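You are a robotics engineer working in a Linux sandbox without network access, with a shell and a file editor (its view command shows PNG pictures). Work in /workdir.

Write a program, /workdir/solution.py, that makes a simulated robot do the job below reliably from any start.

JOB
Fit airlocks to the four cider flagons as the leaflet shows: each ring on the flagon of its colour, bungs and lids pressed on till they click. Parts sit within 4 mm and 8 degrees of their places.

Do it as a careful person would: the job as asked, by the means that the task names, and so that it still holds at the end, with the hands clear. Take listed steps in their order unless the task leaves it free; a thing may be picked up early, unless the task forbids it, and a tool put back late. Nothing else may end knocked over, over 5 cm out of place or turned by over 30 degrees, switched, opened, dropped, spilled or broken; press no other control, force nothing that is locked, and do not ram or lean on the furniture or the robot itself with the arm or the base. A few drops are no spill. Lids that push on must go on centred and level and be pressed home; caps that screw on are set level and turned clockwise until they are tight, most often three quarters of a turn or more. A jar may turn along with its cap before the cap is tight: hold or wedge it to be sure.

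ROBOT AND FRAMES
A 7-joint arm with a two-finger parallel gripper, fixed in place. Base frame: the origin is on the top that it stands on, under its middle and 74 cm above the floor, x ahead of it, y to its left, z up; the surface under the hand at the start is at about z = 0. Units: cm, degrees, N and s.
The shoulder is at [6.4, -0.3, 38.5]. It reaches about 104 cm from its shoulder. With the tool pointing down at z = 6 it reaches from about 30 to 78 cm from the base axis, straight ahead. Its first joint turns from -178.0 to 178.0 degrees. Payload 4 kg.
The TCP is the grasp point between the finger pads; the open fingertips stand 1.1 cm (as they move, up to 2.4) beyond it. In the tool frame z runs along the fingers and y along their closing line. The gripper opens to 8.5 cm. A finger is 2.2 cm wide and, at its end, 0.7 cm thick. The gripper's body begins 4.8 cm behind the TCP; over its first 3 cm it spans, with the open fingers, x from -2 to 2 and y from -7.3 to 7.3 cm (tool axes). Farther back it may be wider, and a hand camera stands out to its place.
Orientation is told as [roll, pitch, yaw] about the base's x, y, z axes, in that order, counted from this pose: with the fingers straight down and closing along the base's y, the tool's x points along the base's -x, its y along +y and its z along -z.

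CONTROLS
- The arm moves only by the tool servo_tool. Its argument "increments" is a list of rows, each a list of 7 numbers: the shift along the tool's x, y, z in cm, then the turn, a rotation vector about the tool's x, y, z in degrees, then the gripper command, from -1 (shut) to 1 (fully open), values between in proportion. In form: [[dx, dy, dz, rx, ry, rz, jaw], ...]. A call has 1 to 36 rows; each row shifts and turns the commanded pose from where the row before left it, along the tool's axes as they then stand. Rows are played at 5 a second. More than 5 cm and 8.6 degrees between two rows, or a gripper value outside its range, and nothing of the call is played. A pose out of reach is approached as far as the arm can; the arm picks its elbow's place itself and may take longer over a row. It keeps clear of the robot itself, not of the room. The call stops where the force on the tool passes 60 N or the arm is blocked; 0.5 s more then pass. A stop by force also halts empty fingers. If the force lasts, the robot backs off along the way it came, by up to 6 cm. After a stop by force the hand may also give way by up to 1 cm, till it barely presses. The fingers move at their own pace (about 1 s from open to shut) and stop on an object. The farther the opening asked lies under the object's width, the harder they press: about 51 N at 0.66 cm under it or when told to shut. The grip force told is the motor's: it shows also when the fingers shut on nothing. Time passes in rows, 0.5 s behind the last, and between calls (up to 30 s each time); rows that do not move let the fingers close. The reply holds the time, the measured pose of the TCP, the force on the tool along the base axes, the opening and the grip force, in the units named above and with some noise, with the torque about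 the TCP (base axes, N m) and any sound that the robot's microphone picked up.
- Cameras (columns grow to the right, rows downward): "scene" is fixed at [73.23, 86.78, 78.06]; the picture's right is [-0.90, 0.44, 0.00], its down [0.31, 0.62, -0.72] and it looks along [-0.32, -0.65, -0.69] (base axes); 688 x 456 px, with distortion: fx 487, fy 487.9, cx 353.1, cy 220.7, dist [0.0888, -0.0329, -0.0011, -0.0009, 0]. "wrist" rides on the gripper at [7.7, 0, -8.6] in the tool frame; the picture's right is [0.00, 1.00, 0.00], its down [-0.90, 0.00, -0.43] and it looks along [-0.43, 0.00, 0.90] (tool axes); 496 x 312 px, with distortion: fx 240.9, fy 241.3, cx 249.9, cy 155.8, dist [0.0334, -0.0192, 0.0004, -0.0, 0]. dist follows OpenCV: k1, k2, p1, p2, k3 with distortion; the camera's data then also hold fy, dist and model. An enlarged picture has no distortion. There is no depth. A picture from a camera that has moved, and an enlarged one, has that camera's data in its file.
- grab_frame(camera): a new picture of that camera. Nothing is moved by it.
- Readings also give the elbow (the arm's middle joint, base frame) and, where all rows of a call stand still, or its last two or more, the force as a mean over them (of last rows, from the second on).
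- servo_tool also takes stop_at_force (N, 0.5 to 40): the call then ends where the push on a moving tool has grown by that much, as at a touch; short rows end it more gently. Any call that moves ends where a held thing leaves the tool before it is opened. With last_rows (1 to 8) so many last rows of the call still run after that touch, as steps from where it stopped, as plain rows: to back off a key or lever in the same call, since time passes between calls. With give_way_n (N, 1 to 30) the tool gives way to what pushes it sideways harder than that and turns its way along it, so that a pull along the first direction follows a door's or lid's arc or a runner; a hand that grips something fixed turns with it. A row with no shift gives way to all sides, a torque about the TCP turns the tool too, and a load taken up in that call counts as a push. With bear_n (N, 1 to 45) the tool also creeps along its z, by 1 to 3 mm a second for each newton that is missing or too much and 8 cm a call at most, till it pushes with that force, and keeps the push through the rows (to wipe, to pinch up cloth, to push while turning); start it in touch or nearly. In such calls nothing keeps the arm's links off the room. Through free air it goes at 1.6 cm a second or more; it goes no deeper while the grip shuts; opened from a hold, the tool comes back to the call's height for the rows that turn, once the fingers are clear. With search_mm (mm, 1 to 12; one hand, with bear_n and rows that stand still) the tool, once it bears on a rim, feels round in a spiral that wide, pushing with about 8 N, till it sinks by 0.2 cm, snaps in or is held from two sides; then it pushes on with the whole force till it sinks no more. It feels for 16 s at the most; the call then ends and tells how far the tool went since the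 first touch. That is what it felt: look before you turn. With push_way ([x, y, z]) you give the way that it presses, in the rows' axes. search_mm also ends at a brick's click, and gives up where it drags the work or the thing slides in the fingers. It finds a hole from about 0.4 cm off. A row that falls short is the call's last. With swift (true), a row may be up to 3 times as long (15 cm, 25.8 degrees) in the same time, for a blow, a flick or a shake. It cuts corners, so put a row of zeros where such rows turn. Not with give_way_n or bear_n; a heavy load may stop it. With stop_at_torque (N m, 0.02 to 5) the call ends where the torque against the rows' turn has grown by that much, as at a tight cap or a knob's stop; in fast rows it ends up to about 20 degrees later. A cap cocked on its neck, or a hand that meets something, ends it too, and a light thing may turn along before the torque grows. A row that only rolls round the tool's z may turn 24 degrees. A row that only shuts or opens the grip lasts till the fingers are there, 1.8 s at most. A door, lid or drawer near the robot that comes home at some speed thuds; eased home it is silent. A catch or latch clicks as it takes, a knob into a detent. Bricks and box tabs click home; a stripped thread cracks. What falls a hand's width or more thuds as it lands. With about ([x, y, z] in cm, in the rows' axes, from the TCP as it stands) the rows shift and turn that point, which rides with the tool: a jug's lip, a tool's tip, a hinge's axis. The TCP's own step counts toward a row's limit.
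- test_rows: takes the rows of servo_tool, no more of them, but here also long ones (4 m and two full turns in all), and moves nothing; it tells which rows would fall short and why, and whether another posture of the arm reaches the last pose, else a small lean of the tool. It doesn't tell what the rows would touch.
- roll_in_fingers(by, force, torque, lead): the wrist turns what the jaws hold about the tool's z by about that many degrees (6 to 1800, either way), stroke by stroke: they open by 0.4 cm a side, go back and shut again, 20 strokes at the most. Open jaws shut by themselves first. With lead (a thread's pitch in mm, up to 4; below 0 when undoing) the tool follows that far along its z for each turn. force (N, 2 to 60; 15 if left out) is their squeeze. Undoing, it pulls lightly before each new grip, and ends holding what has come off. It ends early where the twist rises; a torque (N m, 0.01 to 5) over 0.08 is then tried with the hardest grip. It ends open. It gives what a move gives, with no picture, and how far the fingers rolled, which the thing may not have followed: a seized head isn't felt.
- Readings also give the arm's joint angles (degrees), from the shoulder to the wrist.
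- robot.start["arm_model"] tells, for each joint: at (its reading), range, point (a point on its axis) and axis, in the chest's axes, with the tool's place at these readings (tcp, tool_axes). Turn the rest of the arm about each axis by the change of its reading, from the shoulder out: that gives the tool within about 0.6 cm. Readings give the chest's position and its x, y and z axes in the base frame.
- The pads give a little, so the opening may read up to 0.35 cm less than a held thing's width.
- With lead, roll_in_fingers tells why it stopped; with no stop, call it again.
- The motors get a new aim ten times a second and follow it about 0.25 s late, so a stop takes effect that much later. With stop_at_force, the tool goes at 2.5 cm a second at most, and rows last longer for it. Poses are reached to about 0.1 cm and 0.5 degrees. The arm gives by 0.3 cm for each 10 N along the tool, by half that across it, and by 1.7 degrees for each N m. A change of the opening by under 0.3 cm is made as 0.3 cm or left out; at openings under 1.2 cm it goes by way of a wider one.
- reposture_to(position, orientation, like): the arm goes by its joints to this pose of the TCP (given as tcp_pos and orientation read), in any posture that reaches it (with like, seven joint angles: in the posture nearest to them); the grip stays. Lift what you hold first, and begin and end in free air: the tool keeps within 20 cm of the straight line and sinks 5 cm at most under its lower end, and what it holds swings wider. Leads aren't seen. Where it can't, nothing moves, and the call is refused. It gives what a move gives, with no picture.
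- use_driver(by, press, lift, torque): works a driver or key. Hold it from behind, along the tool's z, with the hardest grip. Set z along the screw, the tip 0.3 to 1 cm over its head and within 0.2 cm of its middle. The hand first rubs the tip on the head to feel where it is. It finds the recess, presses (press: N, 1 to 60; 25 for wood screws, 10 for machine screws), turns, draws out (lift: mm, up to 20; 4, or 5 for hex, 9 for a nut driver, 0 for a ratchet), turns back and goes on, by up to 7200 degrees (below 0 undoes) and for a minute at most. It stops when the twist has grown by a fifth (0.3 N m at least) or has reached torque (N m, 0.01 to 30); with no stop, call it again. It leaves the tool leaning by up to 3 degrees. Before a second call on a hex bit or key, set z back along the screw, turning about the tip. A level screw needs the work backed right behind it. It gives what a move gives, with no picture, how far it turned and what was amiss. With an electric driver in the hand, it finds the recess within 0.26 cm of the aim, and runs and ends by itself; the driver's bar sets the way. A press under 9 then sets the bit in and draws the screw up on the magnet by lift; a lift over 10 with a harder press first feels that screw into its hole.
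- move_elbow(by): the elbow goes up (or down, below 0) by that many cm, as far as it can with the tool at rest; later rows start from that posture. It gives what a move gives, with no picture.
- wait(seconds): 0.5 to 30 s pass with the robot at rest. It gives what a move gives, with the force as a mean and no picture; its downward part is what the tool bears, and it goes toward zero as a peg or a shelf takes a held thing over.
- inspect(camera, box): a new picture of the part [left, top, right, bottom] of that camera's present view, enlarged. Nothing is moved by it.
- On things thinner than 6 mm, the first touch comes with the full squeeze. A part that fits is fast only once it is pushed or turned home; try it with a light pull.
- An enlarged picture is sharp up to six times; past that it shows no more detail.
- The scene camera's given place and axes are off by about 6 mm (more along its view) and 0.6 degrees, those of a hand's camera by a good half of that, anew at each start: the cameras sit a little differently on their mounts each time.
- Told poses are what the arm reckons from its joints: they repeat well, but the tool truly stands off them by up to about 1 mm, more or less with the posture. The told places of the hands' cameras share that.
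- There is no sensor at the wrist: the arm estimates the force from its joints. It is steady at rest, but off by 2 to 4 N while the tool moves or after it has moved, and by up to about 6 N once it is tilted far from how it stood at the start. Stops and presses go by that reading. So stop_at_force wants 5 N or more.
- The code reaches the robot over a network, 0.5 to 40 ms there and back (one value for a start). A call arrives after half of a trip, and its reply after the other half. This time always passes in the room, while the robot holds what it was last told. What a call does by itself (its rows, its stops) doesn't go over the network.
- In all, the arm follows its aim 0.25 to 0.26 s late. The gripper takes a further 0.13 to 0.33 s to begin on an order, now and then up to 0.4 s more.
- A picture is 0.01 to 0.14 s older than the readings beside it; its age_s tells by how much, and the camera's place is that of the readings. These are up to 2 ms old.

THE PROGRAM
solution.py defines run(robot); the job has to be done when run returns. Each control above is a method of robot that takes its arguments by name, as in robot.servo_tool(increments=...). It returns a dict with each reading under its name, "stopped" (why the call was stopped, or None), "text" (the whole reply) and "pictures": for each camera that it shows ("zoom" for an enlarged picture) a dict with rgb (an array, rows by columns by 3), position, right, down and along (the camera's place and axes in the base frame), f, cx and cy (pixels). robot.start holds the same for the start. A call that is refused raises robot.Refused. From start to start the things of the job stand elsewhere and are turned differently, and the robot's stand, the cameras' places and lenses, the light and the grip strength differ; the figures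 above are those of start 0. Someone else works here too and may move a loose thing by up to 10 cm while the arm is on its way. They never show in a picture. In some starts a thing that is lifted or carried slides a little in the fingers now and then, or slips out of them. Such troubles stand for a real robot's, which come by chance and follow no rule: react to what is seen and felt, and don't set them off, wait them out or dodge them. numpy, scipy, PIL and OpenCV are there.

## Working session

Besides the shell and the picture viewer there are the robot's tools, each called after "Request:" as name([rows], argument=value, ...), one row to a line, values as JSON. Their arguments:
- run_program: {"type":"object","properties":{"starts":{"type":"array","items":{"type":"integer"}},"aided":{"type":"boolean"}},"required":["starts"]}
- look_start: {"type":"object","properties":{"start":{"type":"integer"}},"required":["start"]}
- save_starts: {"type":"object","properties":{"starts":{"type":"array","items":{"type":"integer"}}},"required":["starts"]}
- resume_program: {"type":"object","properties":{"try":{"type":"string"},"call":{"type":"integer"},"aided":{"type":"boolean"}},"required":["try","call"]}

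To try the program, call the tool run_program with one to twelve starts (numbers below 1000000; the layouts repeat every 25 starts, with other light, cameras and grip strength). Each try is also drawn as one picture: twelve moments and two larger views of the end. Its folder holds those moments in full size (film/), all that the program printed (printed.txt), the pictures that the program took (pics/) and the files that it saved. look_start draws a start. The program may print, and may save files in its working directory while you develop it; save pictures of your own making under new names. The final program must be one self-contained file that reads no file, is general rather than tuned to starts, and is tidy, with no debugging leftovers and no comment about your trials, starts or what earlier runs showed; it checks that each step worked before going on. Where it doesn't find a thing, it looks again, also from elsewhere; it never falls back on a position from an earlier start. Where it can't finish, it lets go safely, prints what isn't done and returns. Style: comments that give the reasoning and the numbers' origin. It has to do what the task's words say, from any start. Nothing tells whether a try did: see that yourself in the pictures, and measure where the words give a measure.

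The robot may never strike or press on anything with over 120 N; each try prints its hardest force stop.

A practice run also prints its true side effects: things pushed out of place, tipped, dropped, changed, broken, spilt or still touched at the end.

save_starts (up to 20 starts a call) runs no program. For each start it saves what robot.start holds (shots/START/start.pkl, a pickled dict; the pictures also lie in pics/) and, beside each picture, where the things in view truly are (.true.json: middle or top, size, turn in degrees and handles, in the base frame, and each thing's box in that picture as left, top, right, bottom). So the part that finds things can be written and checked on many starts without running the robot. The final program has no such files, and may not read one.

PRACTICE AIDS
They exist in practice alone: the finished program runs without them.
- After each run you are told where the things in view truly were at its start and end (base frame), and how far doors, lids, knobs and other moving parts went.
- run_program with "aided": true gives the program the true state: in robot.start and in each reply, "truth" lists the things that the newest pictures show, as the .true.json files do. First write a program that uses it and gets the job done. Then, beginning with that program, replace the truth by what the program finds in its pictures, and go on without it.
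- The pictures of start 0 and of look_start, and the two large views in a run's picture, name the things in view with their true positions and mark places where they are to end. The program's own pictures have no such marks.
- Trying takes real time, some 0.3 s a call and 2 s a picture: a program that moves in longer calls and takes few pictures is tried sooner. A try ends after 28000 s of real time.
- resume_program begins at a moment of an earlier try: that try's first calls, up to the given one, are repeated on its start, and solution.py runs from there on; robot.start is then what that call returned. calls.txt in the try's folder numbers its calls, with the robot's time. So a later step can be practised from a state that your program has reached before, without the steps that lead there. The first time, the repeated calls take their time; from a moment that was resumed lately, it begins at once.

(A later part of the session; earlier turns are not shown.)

```bash
cd /workdir && cat src/3_vision.py
```

```text
# ---------------------------------------------------------------------------------------------------------
# Pictures: colours and edges
# ---------------------------------------------------------------------------------------------------------

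def ramp(value, zero, one):
    return np.clip((value - zero) / (one - zero), 0, 1)


def sample(image, pixels):
    """The image at these (fractional) pixels; 0 outside it."""
    flat = np.ascontiguousarray(pixels.reshape(-1, 2), np.float32)
    padded = np.concatenate([flat, np.zeros((-len(flat) % 1024 + 1024, 2), np.float32)]).reshape(-1, 1024, 2)
    values = cv2.remap(image, padded, None, cv2.INTER_LINEAR).reshape((-1,) + image.shape[2:])
    return values[:len(flat)].reshape(pixels.shape[:-1] + image.shape[2:])


def bench_colour(rgb):
    """The colour of the bench: the commonest weak tint in the middle of a picture that shows mostly bench."""
    height, width = rgb.shape[:2]
    pixels = rgb[height // 8:, width // 6:-width // 6].reshape(-1, 3) + 4.0
    pixels = pixels[(pixels.min(1) > 50) & (pixels.max(1) < 250)]
    tint = np.log(pixels[:, [0, 2]] / pixels[:, [1]])
    counts, reds, blues = np.histogram2d(*tint.T, bins=70, range=[[-0.3, 0.4], [-0.5, 0.2]])
    i, j = np.unravel_index(ndimage.gaussian_filter(counts, 1.5).argmax(), counts.shape)
    return np.median(pixels[np.hypot(tint[:, 0] - reds[i] - 0.005, tint[:, 1] - blues[j] - 0.005) < 0.04], 0)


def balance(rgb, bench):
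    """The picture divided by the colour that the bench has round each place, which evens out light and shade.

    bench is that colour roughly; the pixels that are taken for bench are chosen more strictly each round.
    """
    image = cv2.GaussianBlur(rgb, (0, 0), 0.7) + 4
    small = cv2.resize(image, None, fx=0.25, fy=0.25, interpolation=cv2.INTER_AREA)
    local = usual = np.float32(bench)
    for tolerance in (0.1, 0.06, 0.045):
        red, green, blue = cv2.split(np.log(small / local))
        taken = np.float32((np.hypot(red - green, blue - green) < tolerance) & (np.abs(green) < 8 * tolerance))
        if taken.mean() > 0.1:
            usual = np.median(small[taken > 0], 0)
        local = ((cv2.GaussianBlur(small * taken[..., None], (0, 0), 6) + 0.02 * usual)
                 / (cv2.GaussianBlur(taken, (0, 0), 6)[..., None] + 0.02))
    return image / cv2.resize(local, image.shape[1::-1])


# Hue, its tolerance, and the least saturation, in balanced pictures; glare pales a colour down to that.
HUES = {"red": (1, 6, 0.25), "orange": (15, 5, 0.33), "glaze": (19, 7, 0.28), "wood": (33, 6, 0.25),
        "yellow": (52, 11, 0.3), "green": (133, 25, 0.2), "blue": (223, 12, 0.36)}


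class View:
    """A picture with its camera. error is the camera's true shift (cm) and turn (degrees) in its own axes."""

    def __init__(self, picture, bench, error=np.zeros(6), hand=None):
        self.picture, self.bench = picture, bench
        self.hand = hand  # the fingers as obstacles to the sight, if the camera rides on the hand
        self.rgb = np.asarray(picture["rgb"], np.float32)
        self.size = np.array(self.rgb.shape[1::-1])
        self.focal = np.array([picture["f"], picture.get("fy", picture["f"])], float)
        self.middle = np.array([picture["cx"], picture["cy"]], float)
        self.dist = np.array(picture.get("dist", np.zeros(5)), float)
        self.told_axes = Rotation.from_matrix([picture[k] for k in ("right", "down", "along")]).as_matrix()
        self.correct(error)
        self.cache = {}

    def correct(self, error):
        self.eye = np.array(self.picture["position"], float) + error[:3] @ self.told_axes
        self.axes = Rotation.from_rotvec(error[3:6], degrees=True).as_matrix() @ self.told_axes
        return self

    def project(self, points):
        v = (points - self.eye) @ self.axes.T
        xy = np.clip(v[..., :2] / np.maximum(v[..., 2:], 1e-3), -3, 3)
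        k1, k2, p1, p2 = self.dist[:4]
        r2 = np.minimum((xy ** 2).sum(-1, keepdims=True), 2.0)  # past the picture's corners the formula folds back
        xy = xy * (1 + k1 * r2 + k2 * r2 ** 2 + 2 * (xy @ [p2, p1])[..., None]) + r2 * [p2, p1]
        return xy * self.focal + self.middle

    def rays(self, pixels):
        matrix = np.array([[self.focal[0], 0, self.middle[0]], [0, self.focal[1], self.middle[1]], [0, 0, 1]])
        xy = cv2.undistortPoints(np.array(pixels, float).reshape(-1, 1, 2), matrix, self.dist).reshape(-1, 2)
        return unit(np.c_[xy, np.ones(len(xy))] @ self.axes)

    def on_level(self, pixels, z):
        rays = self.rays(pixels)
        return self.eye + rays * (z - self.eye[2]) / np.minimum(rays[:, 2:], -1e-3)

    def scale(self, point):
        """Pixels to the cm at a point."""
        return self.focal[0] / max((point - self.eye) @ self.axes[2], 1.0)

    def frames(self, pixels, border=3):
        return ((pixels > border) & (pixels < self.size - 1 - border)).all(-1)

    def colour(self, name):
        """For each pixel, from 0 to 1, how well it shows the named colour."""
        if "balanced" not in self.cache:
            self.cache["balanced"] = balance(self.rgb, self.bench)
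        if name not in self.cache:
            red, green, blue = cv2.split(self.cache["balanced"])
            hue, saturation, _ = cv2.split(cv2.cvtColor(self.cache["balanced"], cv2.COLOR_RGB2HSV))
            if name in HUES:
                middle, tolerance, least = HUES[name]
                off = np.abs((hue - middle + 180) % 360 - 180)
                share = ramp(off, 1.7 * tolerance, tolerance) * ramp(saturation, least - 0.08, least + 0.08)
            else:
                # The bench is a warm grey, so clear, white and black plastic are all 10 to 30% bluer than it.
                share = ramp(np.log(blue / red), 0.04, 0.12) * ramp(saturation, 0.45, 0.35)
                if name == "white":
                    share *= np.maximum(ramp(green, 1.15, 1.35), ramp(self.rgb.min(-1), 225, 245))
                elif name == "dark":
                    share = np.maximum(share * ramp(green, 1.2, 0.95), ramp(green, 0.45, 0.3) * ramp(saturation, 0.45, 0.35))
                elif name == "clear":
                    share *= ramp(green, 0.55, 0.75)
            self.cache[name] = np.float32(share)
        return self.cache[name]

    def slopes(self, blur):
        """The gradients' products xx, xy and yy over the channels, on a root scale that evens out light and shade."""
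        if blur not in self.cache:
            image = cv2.GaussianBlur(np.sqrt(self.rgb + 8), (0, 0), blur)
            gx, gy = (cv2.Sobel(image, -1, *order, scale=blur / 8) for order in ((1, 0), (0, 1)))
            self.cache[blur] = cv2.merge([(a * b).sum(-1) for a, b in ((gx, gx), (gx, gy), (gy, gy))])
        return self.cache[blur]

    def edge(self, pixels, normals, blur):
        """How strong an edge runs square to the normals at these pixels, from 0 to 1."""
        xx, xy, yy = np.moveaxis(sample(self.slopes(blur), pixels), -1, 0)
        nx, ny = np.moveaxis(np.float32(normals), -1, 0)
        square = np.abs(xx * nx ** 2 + xy * (2 * nx * ny) + yy * ny ** 2)
        strength = np.maximum(np.sqrt(square) - np.sqrt(np.abs(xx + yy - square)), 0)
        return strength / (strength + 0.25)  # 0.25: a step of about 15 grey levels, well over the grain

    def shifted(self, points, shifts):
        """The points' pixels for each of many small shifts of them all."""
        pixels = self.project(points + 0.1 * np.eye(4, 3)[:, None])
        return pixels[3] + np.tensordot(10 * shifts, pixels[:3] - pixels[3], 1)


@dataclass
class Outline:
    """Points on a shape's visible edges with the edges' directions, in a frame whose z is the shape's axis."""
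    view: View
    points: np.ndarray
    tangents: np.ndarray

    def pixels(self, origin, frame):
        """The points' pixels and the edges' normals there."""
        places = origin + self.points @ frame.T
        pixels = self.view.project(places)
        return pixels, unit(self.view.project(places + 0.02 * self.tangents @ frame.T) - pixels)[:, ::-1] * [1, -1]

    def score(self, origin, frame, shifts, blur):
        """The mean strength of the edges, for each of the shifts."""
        pixels = self.view.shifted(origin + self.points @ frame.T, shifts)
        return self.view.edge(pixels, self.pixels(origin, frame)[1], blur).sum(-1) / max(len(self.points), 1)

    def snap(self, origin, frame, reach):
        """The best edge within reach (pixels) of each point: its pixel, its normal and its weight."""
        pixels, normals = self.pixels(origin, frame)
        steps = np.arange(-reach, reach + 0.01, 0.25)
        strength = self.view.edge(pixels[:, None] + steps[:, None] * normals[:, None], normals[:, None], 1.0)
        peaks = np.zeros_like(strength)
        inner = strength[:, 1:-1]
        peaks[:, 1:-1] = inner * (inner >= strength[:, :-2]) * (inner >= strength[:, 2:])
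        best = (peaks * (1 - 0.5 * (steps / reach) ** 2)).argmax(1)
        weight = ramp(peaks[np.arange(len(best)), best], 0.1, 0.4)
        return pixels + steps[best][:, None] * normals, normals, weight


def frame_of(axis):
    return np.column_stack([*across(axis), axis])


def hidden(view, points, others=None):
    """Which points lie outside a picture, or behind the fingers or the other things."""
    lost = ~view.frames(view.project(points))
    if view.hand is not None:
        lost |= view.hand(view.eye, points)
    return lost if others is None else lost | others.hide(view.eye, points)


def outline(shape, view, origin, frame, others=None):
    """The edges of a shape that a view shows: its rims, and the two flanks of each of its walls."""
    eye = (view.eye - origin) @ frame
    points, tangents = [], []
    for radius, z in shape.rims:
        a = np.linspace(0, 2 * np.pi, int(24 + 24 * radius), endpoint=False)
        points.append(np.c_[radius * np.cos(a), radius * np.sin(a), np.full(len(a), z)])
        tangents.append(np.c_[-np.sin(a), np.cos(a), 0 * a])
    for radius, low, high in shape.walls:
        if np.hypot(*eye[:2]) > 1.5 * radius:
            z = np.arange(low + 0.15, high - 0.1, 0.2)
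            for a in np.arctan2(eye[1], eye[0]) + np.array([-1, 1]) * np.arccos(radius / np.hypot(*eye[:2])):
                points.append(np.c_[np.full((len(z), 2), radius) * [np.cos(a), np.sin(a)], z])
                tangents.append(np.tile(UP, (len(z), 1)))
    points, tangents = np.vstack(points), np.vstack(tangents)
    seen = ~hidden(view, origin + points @ frame.T, others)
    rays = points[:, None] + unit(eye - points)[:, None] * np.geomspace(0.1, 6, 36)[:, None]
    r, z = np.hypot(rays[..., 0], rays[..., 1]), rays[..., 2]
    for inner, outer, low, high in shape.opaque:
        seen &= ~((r > inner + 0.02) & (r < outer - 0.02) & (z > low + 0.02) & (z < high - 0.02)).any(1)
    return Outline(view, points[seen], tangents[seen])


def fit_edges(outlines, place, start, spread, reaches=(4, 2.5, 1.5)):
    """Fits numbers to the pictures' edges, and tells the share of each outline that was found.

    place(numbers) gives (origin, frame) for each outline, and may correct the views on its way. spread tells how
    far each number is expected to lie from its start.
    """
    start, spread = np.array(start, float), np.array(spread, float)
    numbers = start
    for reach in reaches:
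        snaps = [o.snap(*pose, reach) for o, pose in zip(outlines, place(numbers))]

        def misses(x):
            return [((o.view.project(origin + o.points @ frame.T) - pixels) * normals).sum(1)
                    for o, (origin, frame), (pixels, normals, _) in zip(outlines, place(x), snaps)]

        def residuals(x):
            # Cauchy's loss: a point that snapped to some other edge hardly pulls.
            miss = np.concatenate(misses(x))
            pull = np.sign(miss) * np.sqrt(np.log1p((2.5 * miss / reach) ** 2)) * np.concatenate([s[2] for s in snaps])
            return np.r_[pull, (x - start) / spread]

        numbers = least_squares(residuals, numbers, x_scale=spread, max_nfev=12).x
    return numbers, [float((s[2] * (np.abs(m) < reaches[-1] / 1.5)).sum() / max(len(m), 20)) for m, s in zip(misses(numbers), snaps)]


def finger_shade(pos, axes, opening):
    """A test for what the fingers hide from the hand's camera."""
    tip, y = fingertip(opening), opening / 2

    def shade(eye, points):
        eye, points = (eye - pos) @ axes, (points - pos) @ axes
        rays = points[..., None, :] + (eye - points)[..., None, :] * np.linspace(0, 1, 2)[:, None]
        shaded = np.zeros(points.shape[:-1], bool)
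        boxes = [((-1.2, y - 0.05, tip - 4), (1.2, y + 1.4, tip + 0.1)), ((-2.1, y + 0.2, -9), (2.1, y + 3.6, tip - 3.2)),
                 ((-2.1, 0, -9), (2.1, y + 1, -4.8))]
        for (low, high), side in product(boxes, (1, -1)):
            a, b = rays[..., 0, :] * [1, side, 1], rays[..., 1, :] * [1, side, 1]
            t = (np.array([low, high]).reshape((2,) + (1,) * (a.ndim - 1) + (3,)) - a) / (b - a + 1e-9)
            shaded |= np.maximum(t.min(0).max(-1), 0) < np.minimum(t.max(0).min(-1), 1)
        return shaded

    return shade


class Eyes:
    """Takes pictures, and knows how the hand's camera truly sits."""

    def __init__(self, robot, arm):
        self.robot, self.arm = robot, arm
        self.error = np.zeros(6)
        self.first = robot.start["pictures"]["wrist"]
        self.bench = {name: bench_colour(picture["rgb"]) for name, picture in robot.start["pictures"].items()}
        told = View(self.first, None)
        self.mount = (told.eye - arm.pos) @ arm.axes  # the camera's place and axes in the tool frame
        self.mount_axes = told.axes @ arm.axes

    def wrap(self, picture):
        return View(picture, self.bench["wrist"], self.error, finger_shade(self.arm.pos, self.arm.axes, self.arm.width))

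    def imagine(self, pos, axes, opening):
        """The camera as it would stand with the tool at a pose."""
        then = dict(zip(("right", "down", "along"), self.mount_axes @ axes.T), position=pos + axes @ self.mount)
        return View({**self.first, **then}, None, self.error, finger_shade(pos, axes, opening))

    def scene(self):
        return View(self.robot.grab_frame(camera="scene")["pictures"]["scene"], self.bench["scene"])

    def wide(self):
        return self.wrap(self.robot.grab_frame(camera="wrist")["pictures"]["wrist"])

    def close(self, points, margin):
        """An enlarged picture of these points, with a margin (cm) round them."""
        points = np.reshape(points, (-1, 3))
        view = self.imagine(self.arm.pos, self.arm.axes, self.arm.width)
        pixels, extra = view.project(points), margin * view.scale(points.mean(0))
        half = np.maximum((np.ptp(pixels, axis=0) / 2 + extra), view.size / 12)  # no gain past six times
        half = np.minimum(view.size / 2, view.size * (half / view.size).max())
        middle = np.clip((pixels.min(0) + pixels.max(0)) / 2, half, view.size - half)
        box = [int(round(v)) for v in (*(middle - half), *(middle + half))]
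        return self.wrap(self.robot.inspect(camera="wrist", box=box)["pictures"]["zoom"])

    def go_and_face(self, target, distance, bench, lean=0, bearing=None):
        """Takes the camera to a pose that shows the target, clear of the fingers, from that distance.

        The sight should lean by about `lean` from straight down and, if given, the hand should have about that
        yaw; where the reach or the room doesn't allow it, the nearest pose that they do allow is taken.
        """
        obstacles, solid = bench.airspace(), bench.fixtures()
        yaw, tilt, far = grid(np.arange(0, 360, 15.0), np.arange(-65, 46, 10.0), distance * np.array([1, 1.2, 1.45]))
        axes = tool_axes(yaw, tilt)
        sight = turn("y", -15) @ UP  # 15 degrees off the tool's axis: in the upper, free part of the picture
        pos = target - (axes @ (self.mount + far[:, None] * sight)[..., None])[..., 0]
        q = posture(pos, axes)
        cost = (np.abs(np.abs(tilt + 15) - lean) + 60 * (far / distance - 1) + 0.1 * np.abs(tilt)
                + 0.3 * np.maximum(15 - np.abs(q[:, 5]), 0))
        if bearing is None:
            cost += 0.04 * np.abs(q - posture(self.arm.pos, self.arm.axes)).sum(1)
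        else:
            cost += 0.3 * np.abs((yaw - bearing + 180) % 360 - 180)
        usable = np.flatnonzero(reachable(q) & (pos[:, 2] > 9))
        usable = usable[obstacles.clearance(pos[usable], axes[usable], self.arm.opening, self.arm.load) > 3]
        for i in sorted(usable, key=lambda i: cost[i])[:60]:
            blocked = solid.hide(pos[i] + axes[i] @ self.mount, target[None] + 1.5 * UP)[0]
            if not blocked and self.arm.route(pos[i], axes[i], obstacles):
                with suppress(Trouble):
                    self.arm.travel(pos[i], axes[i], obstacles)
                    return True
                break
        return False


def best_shift(shape, view, origin, frame, reach, others=None, weight=None, ways=np.eye(3)[:2]):
    """Where within reach of origin, along two ways, a shape's edges fit a view best, and their score there.

    The search is coarse first and then fine; weight(origin, shifts) may favour some places.
    """
    pixel, edges = 1 / view.scale(origin), outline(shape, view, origin, frame, others)
    if len(edges.points) < 20:
        return origin, 0.0
    for blur in (3.0, 1.2) if reach > 14 * pixel else (1.2,):
        steps = np.arange(-reach, reach + 1e-6, max(0.8 * blur * pixel, reach / 30))
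        shifts = np.column_stack(grid(steps, steps)) @ ways
        scores = edges.score(origin, frame, shifts, blur) * (1 if weight is None else weight(origin, shifts))
        origin, reach = origin + shifts[scores.argmax()], 5 * pixel
    return origin, float(scores.max())
```

```bash
cd /workdir && cat src/4_bench.py; cat dev/drop.py; awk 'length>120 && !/note\(/ {print FILENAME": "FNR": "length}' src/*.py; python3 -m pyflakes dev/sol.py 2>&1 | grep -v "'note'" | head
```

```text
# ---------------------------------------------------------------------------------------------------------
# The bench: the fixed things
# ---------------------------------------------------------------------------------------------------------

def facing_arc(view, colour, places, radius, z):
    """The mean of a colour over the side of a level circle that faces the camera, for many middles (x, y)."""
    towards = view.eye[:2] - places
    a = np.arctan2(towards[..., 1], towards[..., 0])[..., None] + np.radians([-60, -30, 0, 30, 60])
    points = np.stack([places[..., :1] + radius * np.cos(a), places[..., 1:] + radius * np.sin(a), z + 0 * a], -1)
    return sample(view.colour(colour), view.project(points)).mean(-1)


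def find_row(views):
    """The row of flagons, roughly: its middle, its bearing, and how plainly it was seen (0 to 1).

    A flagon is a coloured band under a glazed shoulder and neck; the row is four of these, each with another
    colour, at the tray's pitch.
    """
    step = 0.6
    places = np.stack(np.meshgrid(np.arange(-20, 100, step), np.arange(-80, 80, step), indexing="ij"), -1)
    maps = 0
    for view in views:
        glaze = np.mean([facing_arc(view, "glaze", places, r, z) for r, z in ((4.2, 8.6), (3, 10), (1.9, 11.5))], 0)
        bands = np.stack([facing_arc(view, c, places, *BAND) for c in RING_COLOURS], -1)
        maps = maps + glaze[..., None] * (0.15 + bands) / len(views)
    maps = cv2.dilate(maps.astype(np.float32), np.ones((2, 2)))
    best = (0.0, np.zeros(2), 0.0)
    for bearing in np.arange(0, 180, 1.5):
        shifts = np.round((np.arange(4)[:, None] - 1.5) * FLAGON_PITCH / step * turn("z", bearing)[:2, 0]).astype(int)
        slots = [np.roll(maps, -shift, (0, 1)) for shift in shifts]
        i = np.unravel_index(sum(np.sqrt(slot.max(-1)) for slot in slots).argmax(), maps.shape[:2])
        score = max(np.mean([np.sqrt(slot[i][c]) for slot, c in zip(slots, order)]) for order in permutations(range(4)))
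        best = max(best, (float(score), places[i] - step / 2, bearing), key=lambda b: b[0])
    return best[1], best[2], best[0]


def row_places(middle, bearing):
    return np.r_[middle[:2], 0] + (np.arange(4)[:, None] - 1.5) * FLAGON_PITCH * turn("z", bearing)[:, 0]


def find_necks(view, middle, bearing):
    """The four flagons' places from a picture from above, given the row to within 4 cm and 6 degrees."""
    steps = np.arange(-4, 4.01, 0.1)
    shifts = np.column_stack(grid(steps, steps, [0]))
    best = (0.0, None)
    for turned in np.arange(-6, 6.1, 0.75):
        places = row_places(middle, bearing + turned)
        scores = np.mean([outline(NECK, view, p, np.eye(3)).score(p, np.eye(3), shifts, 1.0) for p in places], 0)
        best = max(best, (float(scores.max()), places + shifts[scores.argmax()]), key=lambda b: b[0])
    return best[1], best[0]


def border(corners):
    """The edges of a flat thing with these corners: points on them, and their directions there."""
    corners = np.array(corners, float)
    sides = np.roll(corners, -1, 0) - corners
    steps = np.linspace(0.04, 0.96, 24)
    return (corners[:, None] + steps[:, None] * sides[:, None]).reshape(-1, 3), np.repeat(unit(sides), len(steps), 0)


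def seen_border(view, corners, origin, frame):
    points, tangents = border(corners)
    seen = ~hidden(view, origin + points @ frame.T)
    return Outline(view, points[seen], tangents[seen])


def search_border(view, corners, middle, reach, bearings):
    """The place and bearing, near those given, at which a flat thing's edges fit a view best, and their score."""
    edges, pixel = Outline(view, *border(corners)), 1 / view.scale(middle)
    for blur in (3.0, 1.2):
        steps = np.arange(-reach, reach + 1e-6, 1.2 * blur * pixel)
        shifts = np.column_stack(grid(steps, steps, [0]))
        scores = np.array([edges.score(middle, turn("z", bearing), shifts, blur) for bearing in bearings])
        i, j = np.unravel_index(scores.argmax(), scores.shape)
        middle, reach, bearings = middle + shifts[j], 8 * pixel, bearings[i] + np.arange(-3, 3.1, 0.5)
    return middle, bearings[len(bearings) // 2], float(scores.max())


def refine_border(views, corners, middle, bearing):
    """The place and bearing of a flat thing, fitted to all the pictures that show a good part of its edges."""
    outlines = [seen_border(view, corners, middle, turn("z", bearing)) for view in views]
    outlines = [o for o in outlines if len(o.points) > 15]
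    if not outlines:
        return middle, bearing
    x, _ = fit_edges(outlines, lambda x: [(np.r_[x[:2], 0], turn("z", x[2]))] * len(outlines),
                     np.r_[middle[:2], bearing], [1.5, 1.5, 2], reaches=(12, 7, 3))
    return np.r_[x[:2], 0], x[2]


def find_leaflet(view, middle, bearing):
    """The middle of the leaflet's foot, its bearing and its score; it faces the row from one side or the other."""
    return max((search_border(view, LEAFLET, np.r_[middle[:2], 0] - 25 * turn("z", side)[:, 1], 16,
                              side + np.arange(-12, 13, 3.0)) for side in (bearing, bearing + 180)), key=lambda f: f[2])


def find_block(view, middle, bearing):
    """The same for the wooden block: the squarest patch of bare wood beside the tray."""
    steps = np.arange(-50, 50.1, 1.0)
    offsets = np.column_stack(grid(steps, steps, [0]))
    offsets = offsets[(np.abs(offsets[:, 0]) > TRAY[0] + 4) | (np.abs(offsets[:, 1]) > TRAY[1] + 4)]
    places = np.r_[middle[:2], 0] + offsets @ turn("z", bearing).T
    top = np.column_stack(grid([-4, -1.5, 1.5, 4], [-4, -1.5, 1.5, 4], [BLOCK_TOP]))
    points, tangents = border(BLOCK)
    normals = Outline(view, points, tangents).pixels(np.r_[middle[:2], 0], turn("z", bearing))[1]
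    edges = view.edge(view.project(places[:, None] + points @ turn("z", bearing).T), normals, 3.0).mean(1)
    wood = sample(np.maximum(view.colour("wood"), view.colour("yellow")), view.project(places[:, None] + top)).mean(1)
    likely = places[np.argsort(-(0.5 + wood) * edges)[:4]]
    return max((search_border(view, BLOCK, p, 2, bearing + np.arange(-45, 45, 5.0)) for p in likely), key=lambda f: f[2])


def read_bands(views, places):
    """The colour of each flagon's band: of all ways to deal out the four colours, the one that fits best."""
    votes = np.zeros((4, 4))
    for view, (i, place) in product(views, enumerate(places)):
        band = place + BAND[1] * UP + (FLAGON_RADIUS + 0.5) * unit((view.eye - place) * [1, 1, 0])
        if 25 < angle_between(view.eye - band, UP) and not hidden(view, band[None])[0]:
            votes[i] += [facing_arc(view, c, place[:2], *BAND) for c in RING_COLOURS]
    order = max(permutations(range(4)), key=lambda order: np.sqrt(votes[range(4), order]).sum())
    return [RING_COLOURS[c] for c in order]


def calibrate(views, marks):
    """The camera's error and the true places of upright things (shape, origin), from pictures from many sides.

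    Only the middles of their outlines count, so the result doesn't hang on their radii.
    """
    level, sights = np.eye(3), []
    for view, (i, (shape, origin)) in product(views, enumerate(marks)):
        top = origin + shape.height * UP
        if view.frames(view.project(top), 1.2 * shape.radius * view.scale(top)) and angle_between(view.eye - top, UP) < 55:
            found, score = best_shift(shape, view, origin, level, 0.9)
            if score > 0.4:
                x, (share,) = fit_edges([outline(shape, view, found, level)], lambda x: [(np.r_[x, origin[2]], level)],
                                        found[:2], [1, 1], reaches=(1.5, 1.5))
                if share > 0.6:
                    sights.append((view, i, view.project(np.r_[x, top[2]])))
    tops = np.array([origin + shape.height * UP for shape, origin in marks])

    def residuals(x):
        for view in views:
            view.correct(x[:6])
        moved = tops + np.c_[x[7:].reshape(-1, 2), np.full(len(tops), x[6])]
        # A middle is measured to about 0.25 px. The mount is told to about 0.4 cm and degrees, heights to 0.1 cm.
        misses = np.ravel([view.project(moved[i]) - pixel for view, i, pixel in sights]) / 0.25
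        return np.r_[np.sign(misses) * np.sqrt(2 * np.log1p(misses ** 2 / 2)), x[:6] / 0.4, x[6] / 0.1, x[7:] / 1.0]

    x = least_squares(residuals, np.zeros(7 + 2 * len(marks))).x
    residuals(x)
    return x[:6], [origin + np.r_[shift, 0] for (_, origin), shift in zip(marks, x[7:].reshape(-1, 2))]



RNG=np.random.default_rng(int(time.time()*1e3)%2**31); CD=[None]; PDROP=0.35
_pick=Fitter.pick
def _p(self,part,held,reach):
    CD[0]=int(RNG.integers(4,28)) if RNG.random()<PDROP*(1 if part.upright and part.tries==0 else .3) else None
    return _pick(self,part,held,reach)
Fitter.pick=_p
def _servo(s,increments,**k):
    arm=FIT[0].arm
    if arm.load is None or k or CD[0] is None:
        if k and arm.load is not None: CD[0]=None
        return s.r.servo_tool(increments=increments,**k)
    if CD[0]>=len(increments):
        CD[0]-=len(increments); return s.r.servo_tool(increments=increments)
    n=CD[0]; CD[0]=None; jaw=increments[0][6]; name=str(FIT[0].held); kind=FIT[0].held.shape.name
    rows=(increments[:n]+[r[:6]+[min(1,jaw+.3)] for r in (increments[n:]+[[0]*7]*3)[:3]])[-36:] if n<33 else increments[:33]+[[0]*6+[min(1,jaw+.3)]]*3
    s.r.servo_tool(increments=rows)
    o=dict(s.r.servo_tool(increments=[[0]*6+[jaw]]*12)); o['stopped']='dropped by test'
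    tr=s.r.grab_frame(camera='scene').get('truth') or []
    known=[p.middle for p in FIT[0].bench.loose]+[p.middle for f in FIT[0].bench.flagons for p in f.fitted]
    mid,ax=FIT[0].bench.row
    note('DROP',name,'from',((np.array(o['tcp_pos'])-mid)@ax).round().tolist(),[(x['name'].split()[-1],((x['centre']-mid)@ax).round(1).tolist(),x['tilt']) for x in tr if min(np.linalg.norm(x['centre']-m) for m in known)>1.0])
    return o
Spy.servo_tool=_servo
src/2_arm.py: 105: 127
src/2_arm.py: 218: 121
src/3_vision.py: 112: 125
src/3_vision.py: 228: 133
src/3_vision.py: 239: 122
src/4_bench.py: 108: 121
src/4_bench.py: 130: 123
src/5_parts.py: 234: 121
src/7_job.py: 125: 129
src/7_job.py: 127: 127
src/7_job.py: 245: 123
src/7_job.py: 258: 122
src/7_job.py: 417: 124
src/7_job.py: 494: 131
python3.13: No module named pyflakes
```

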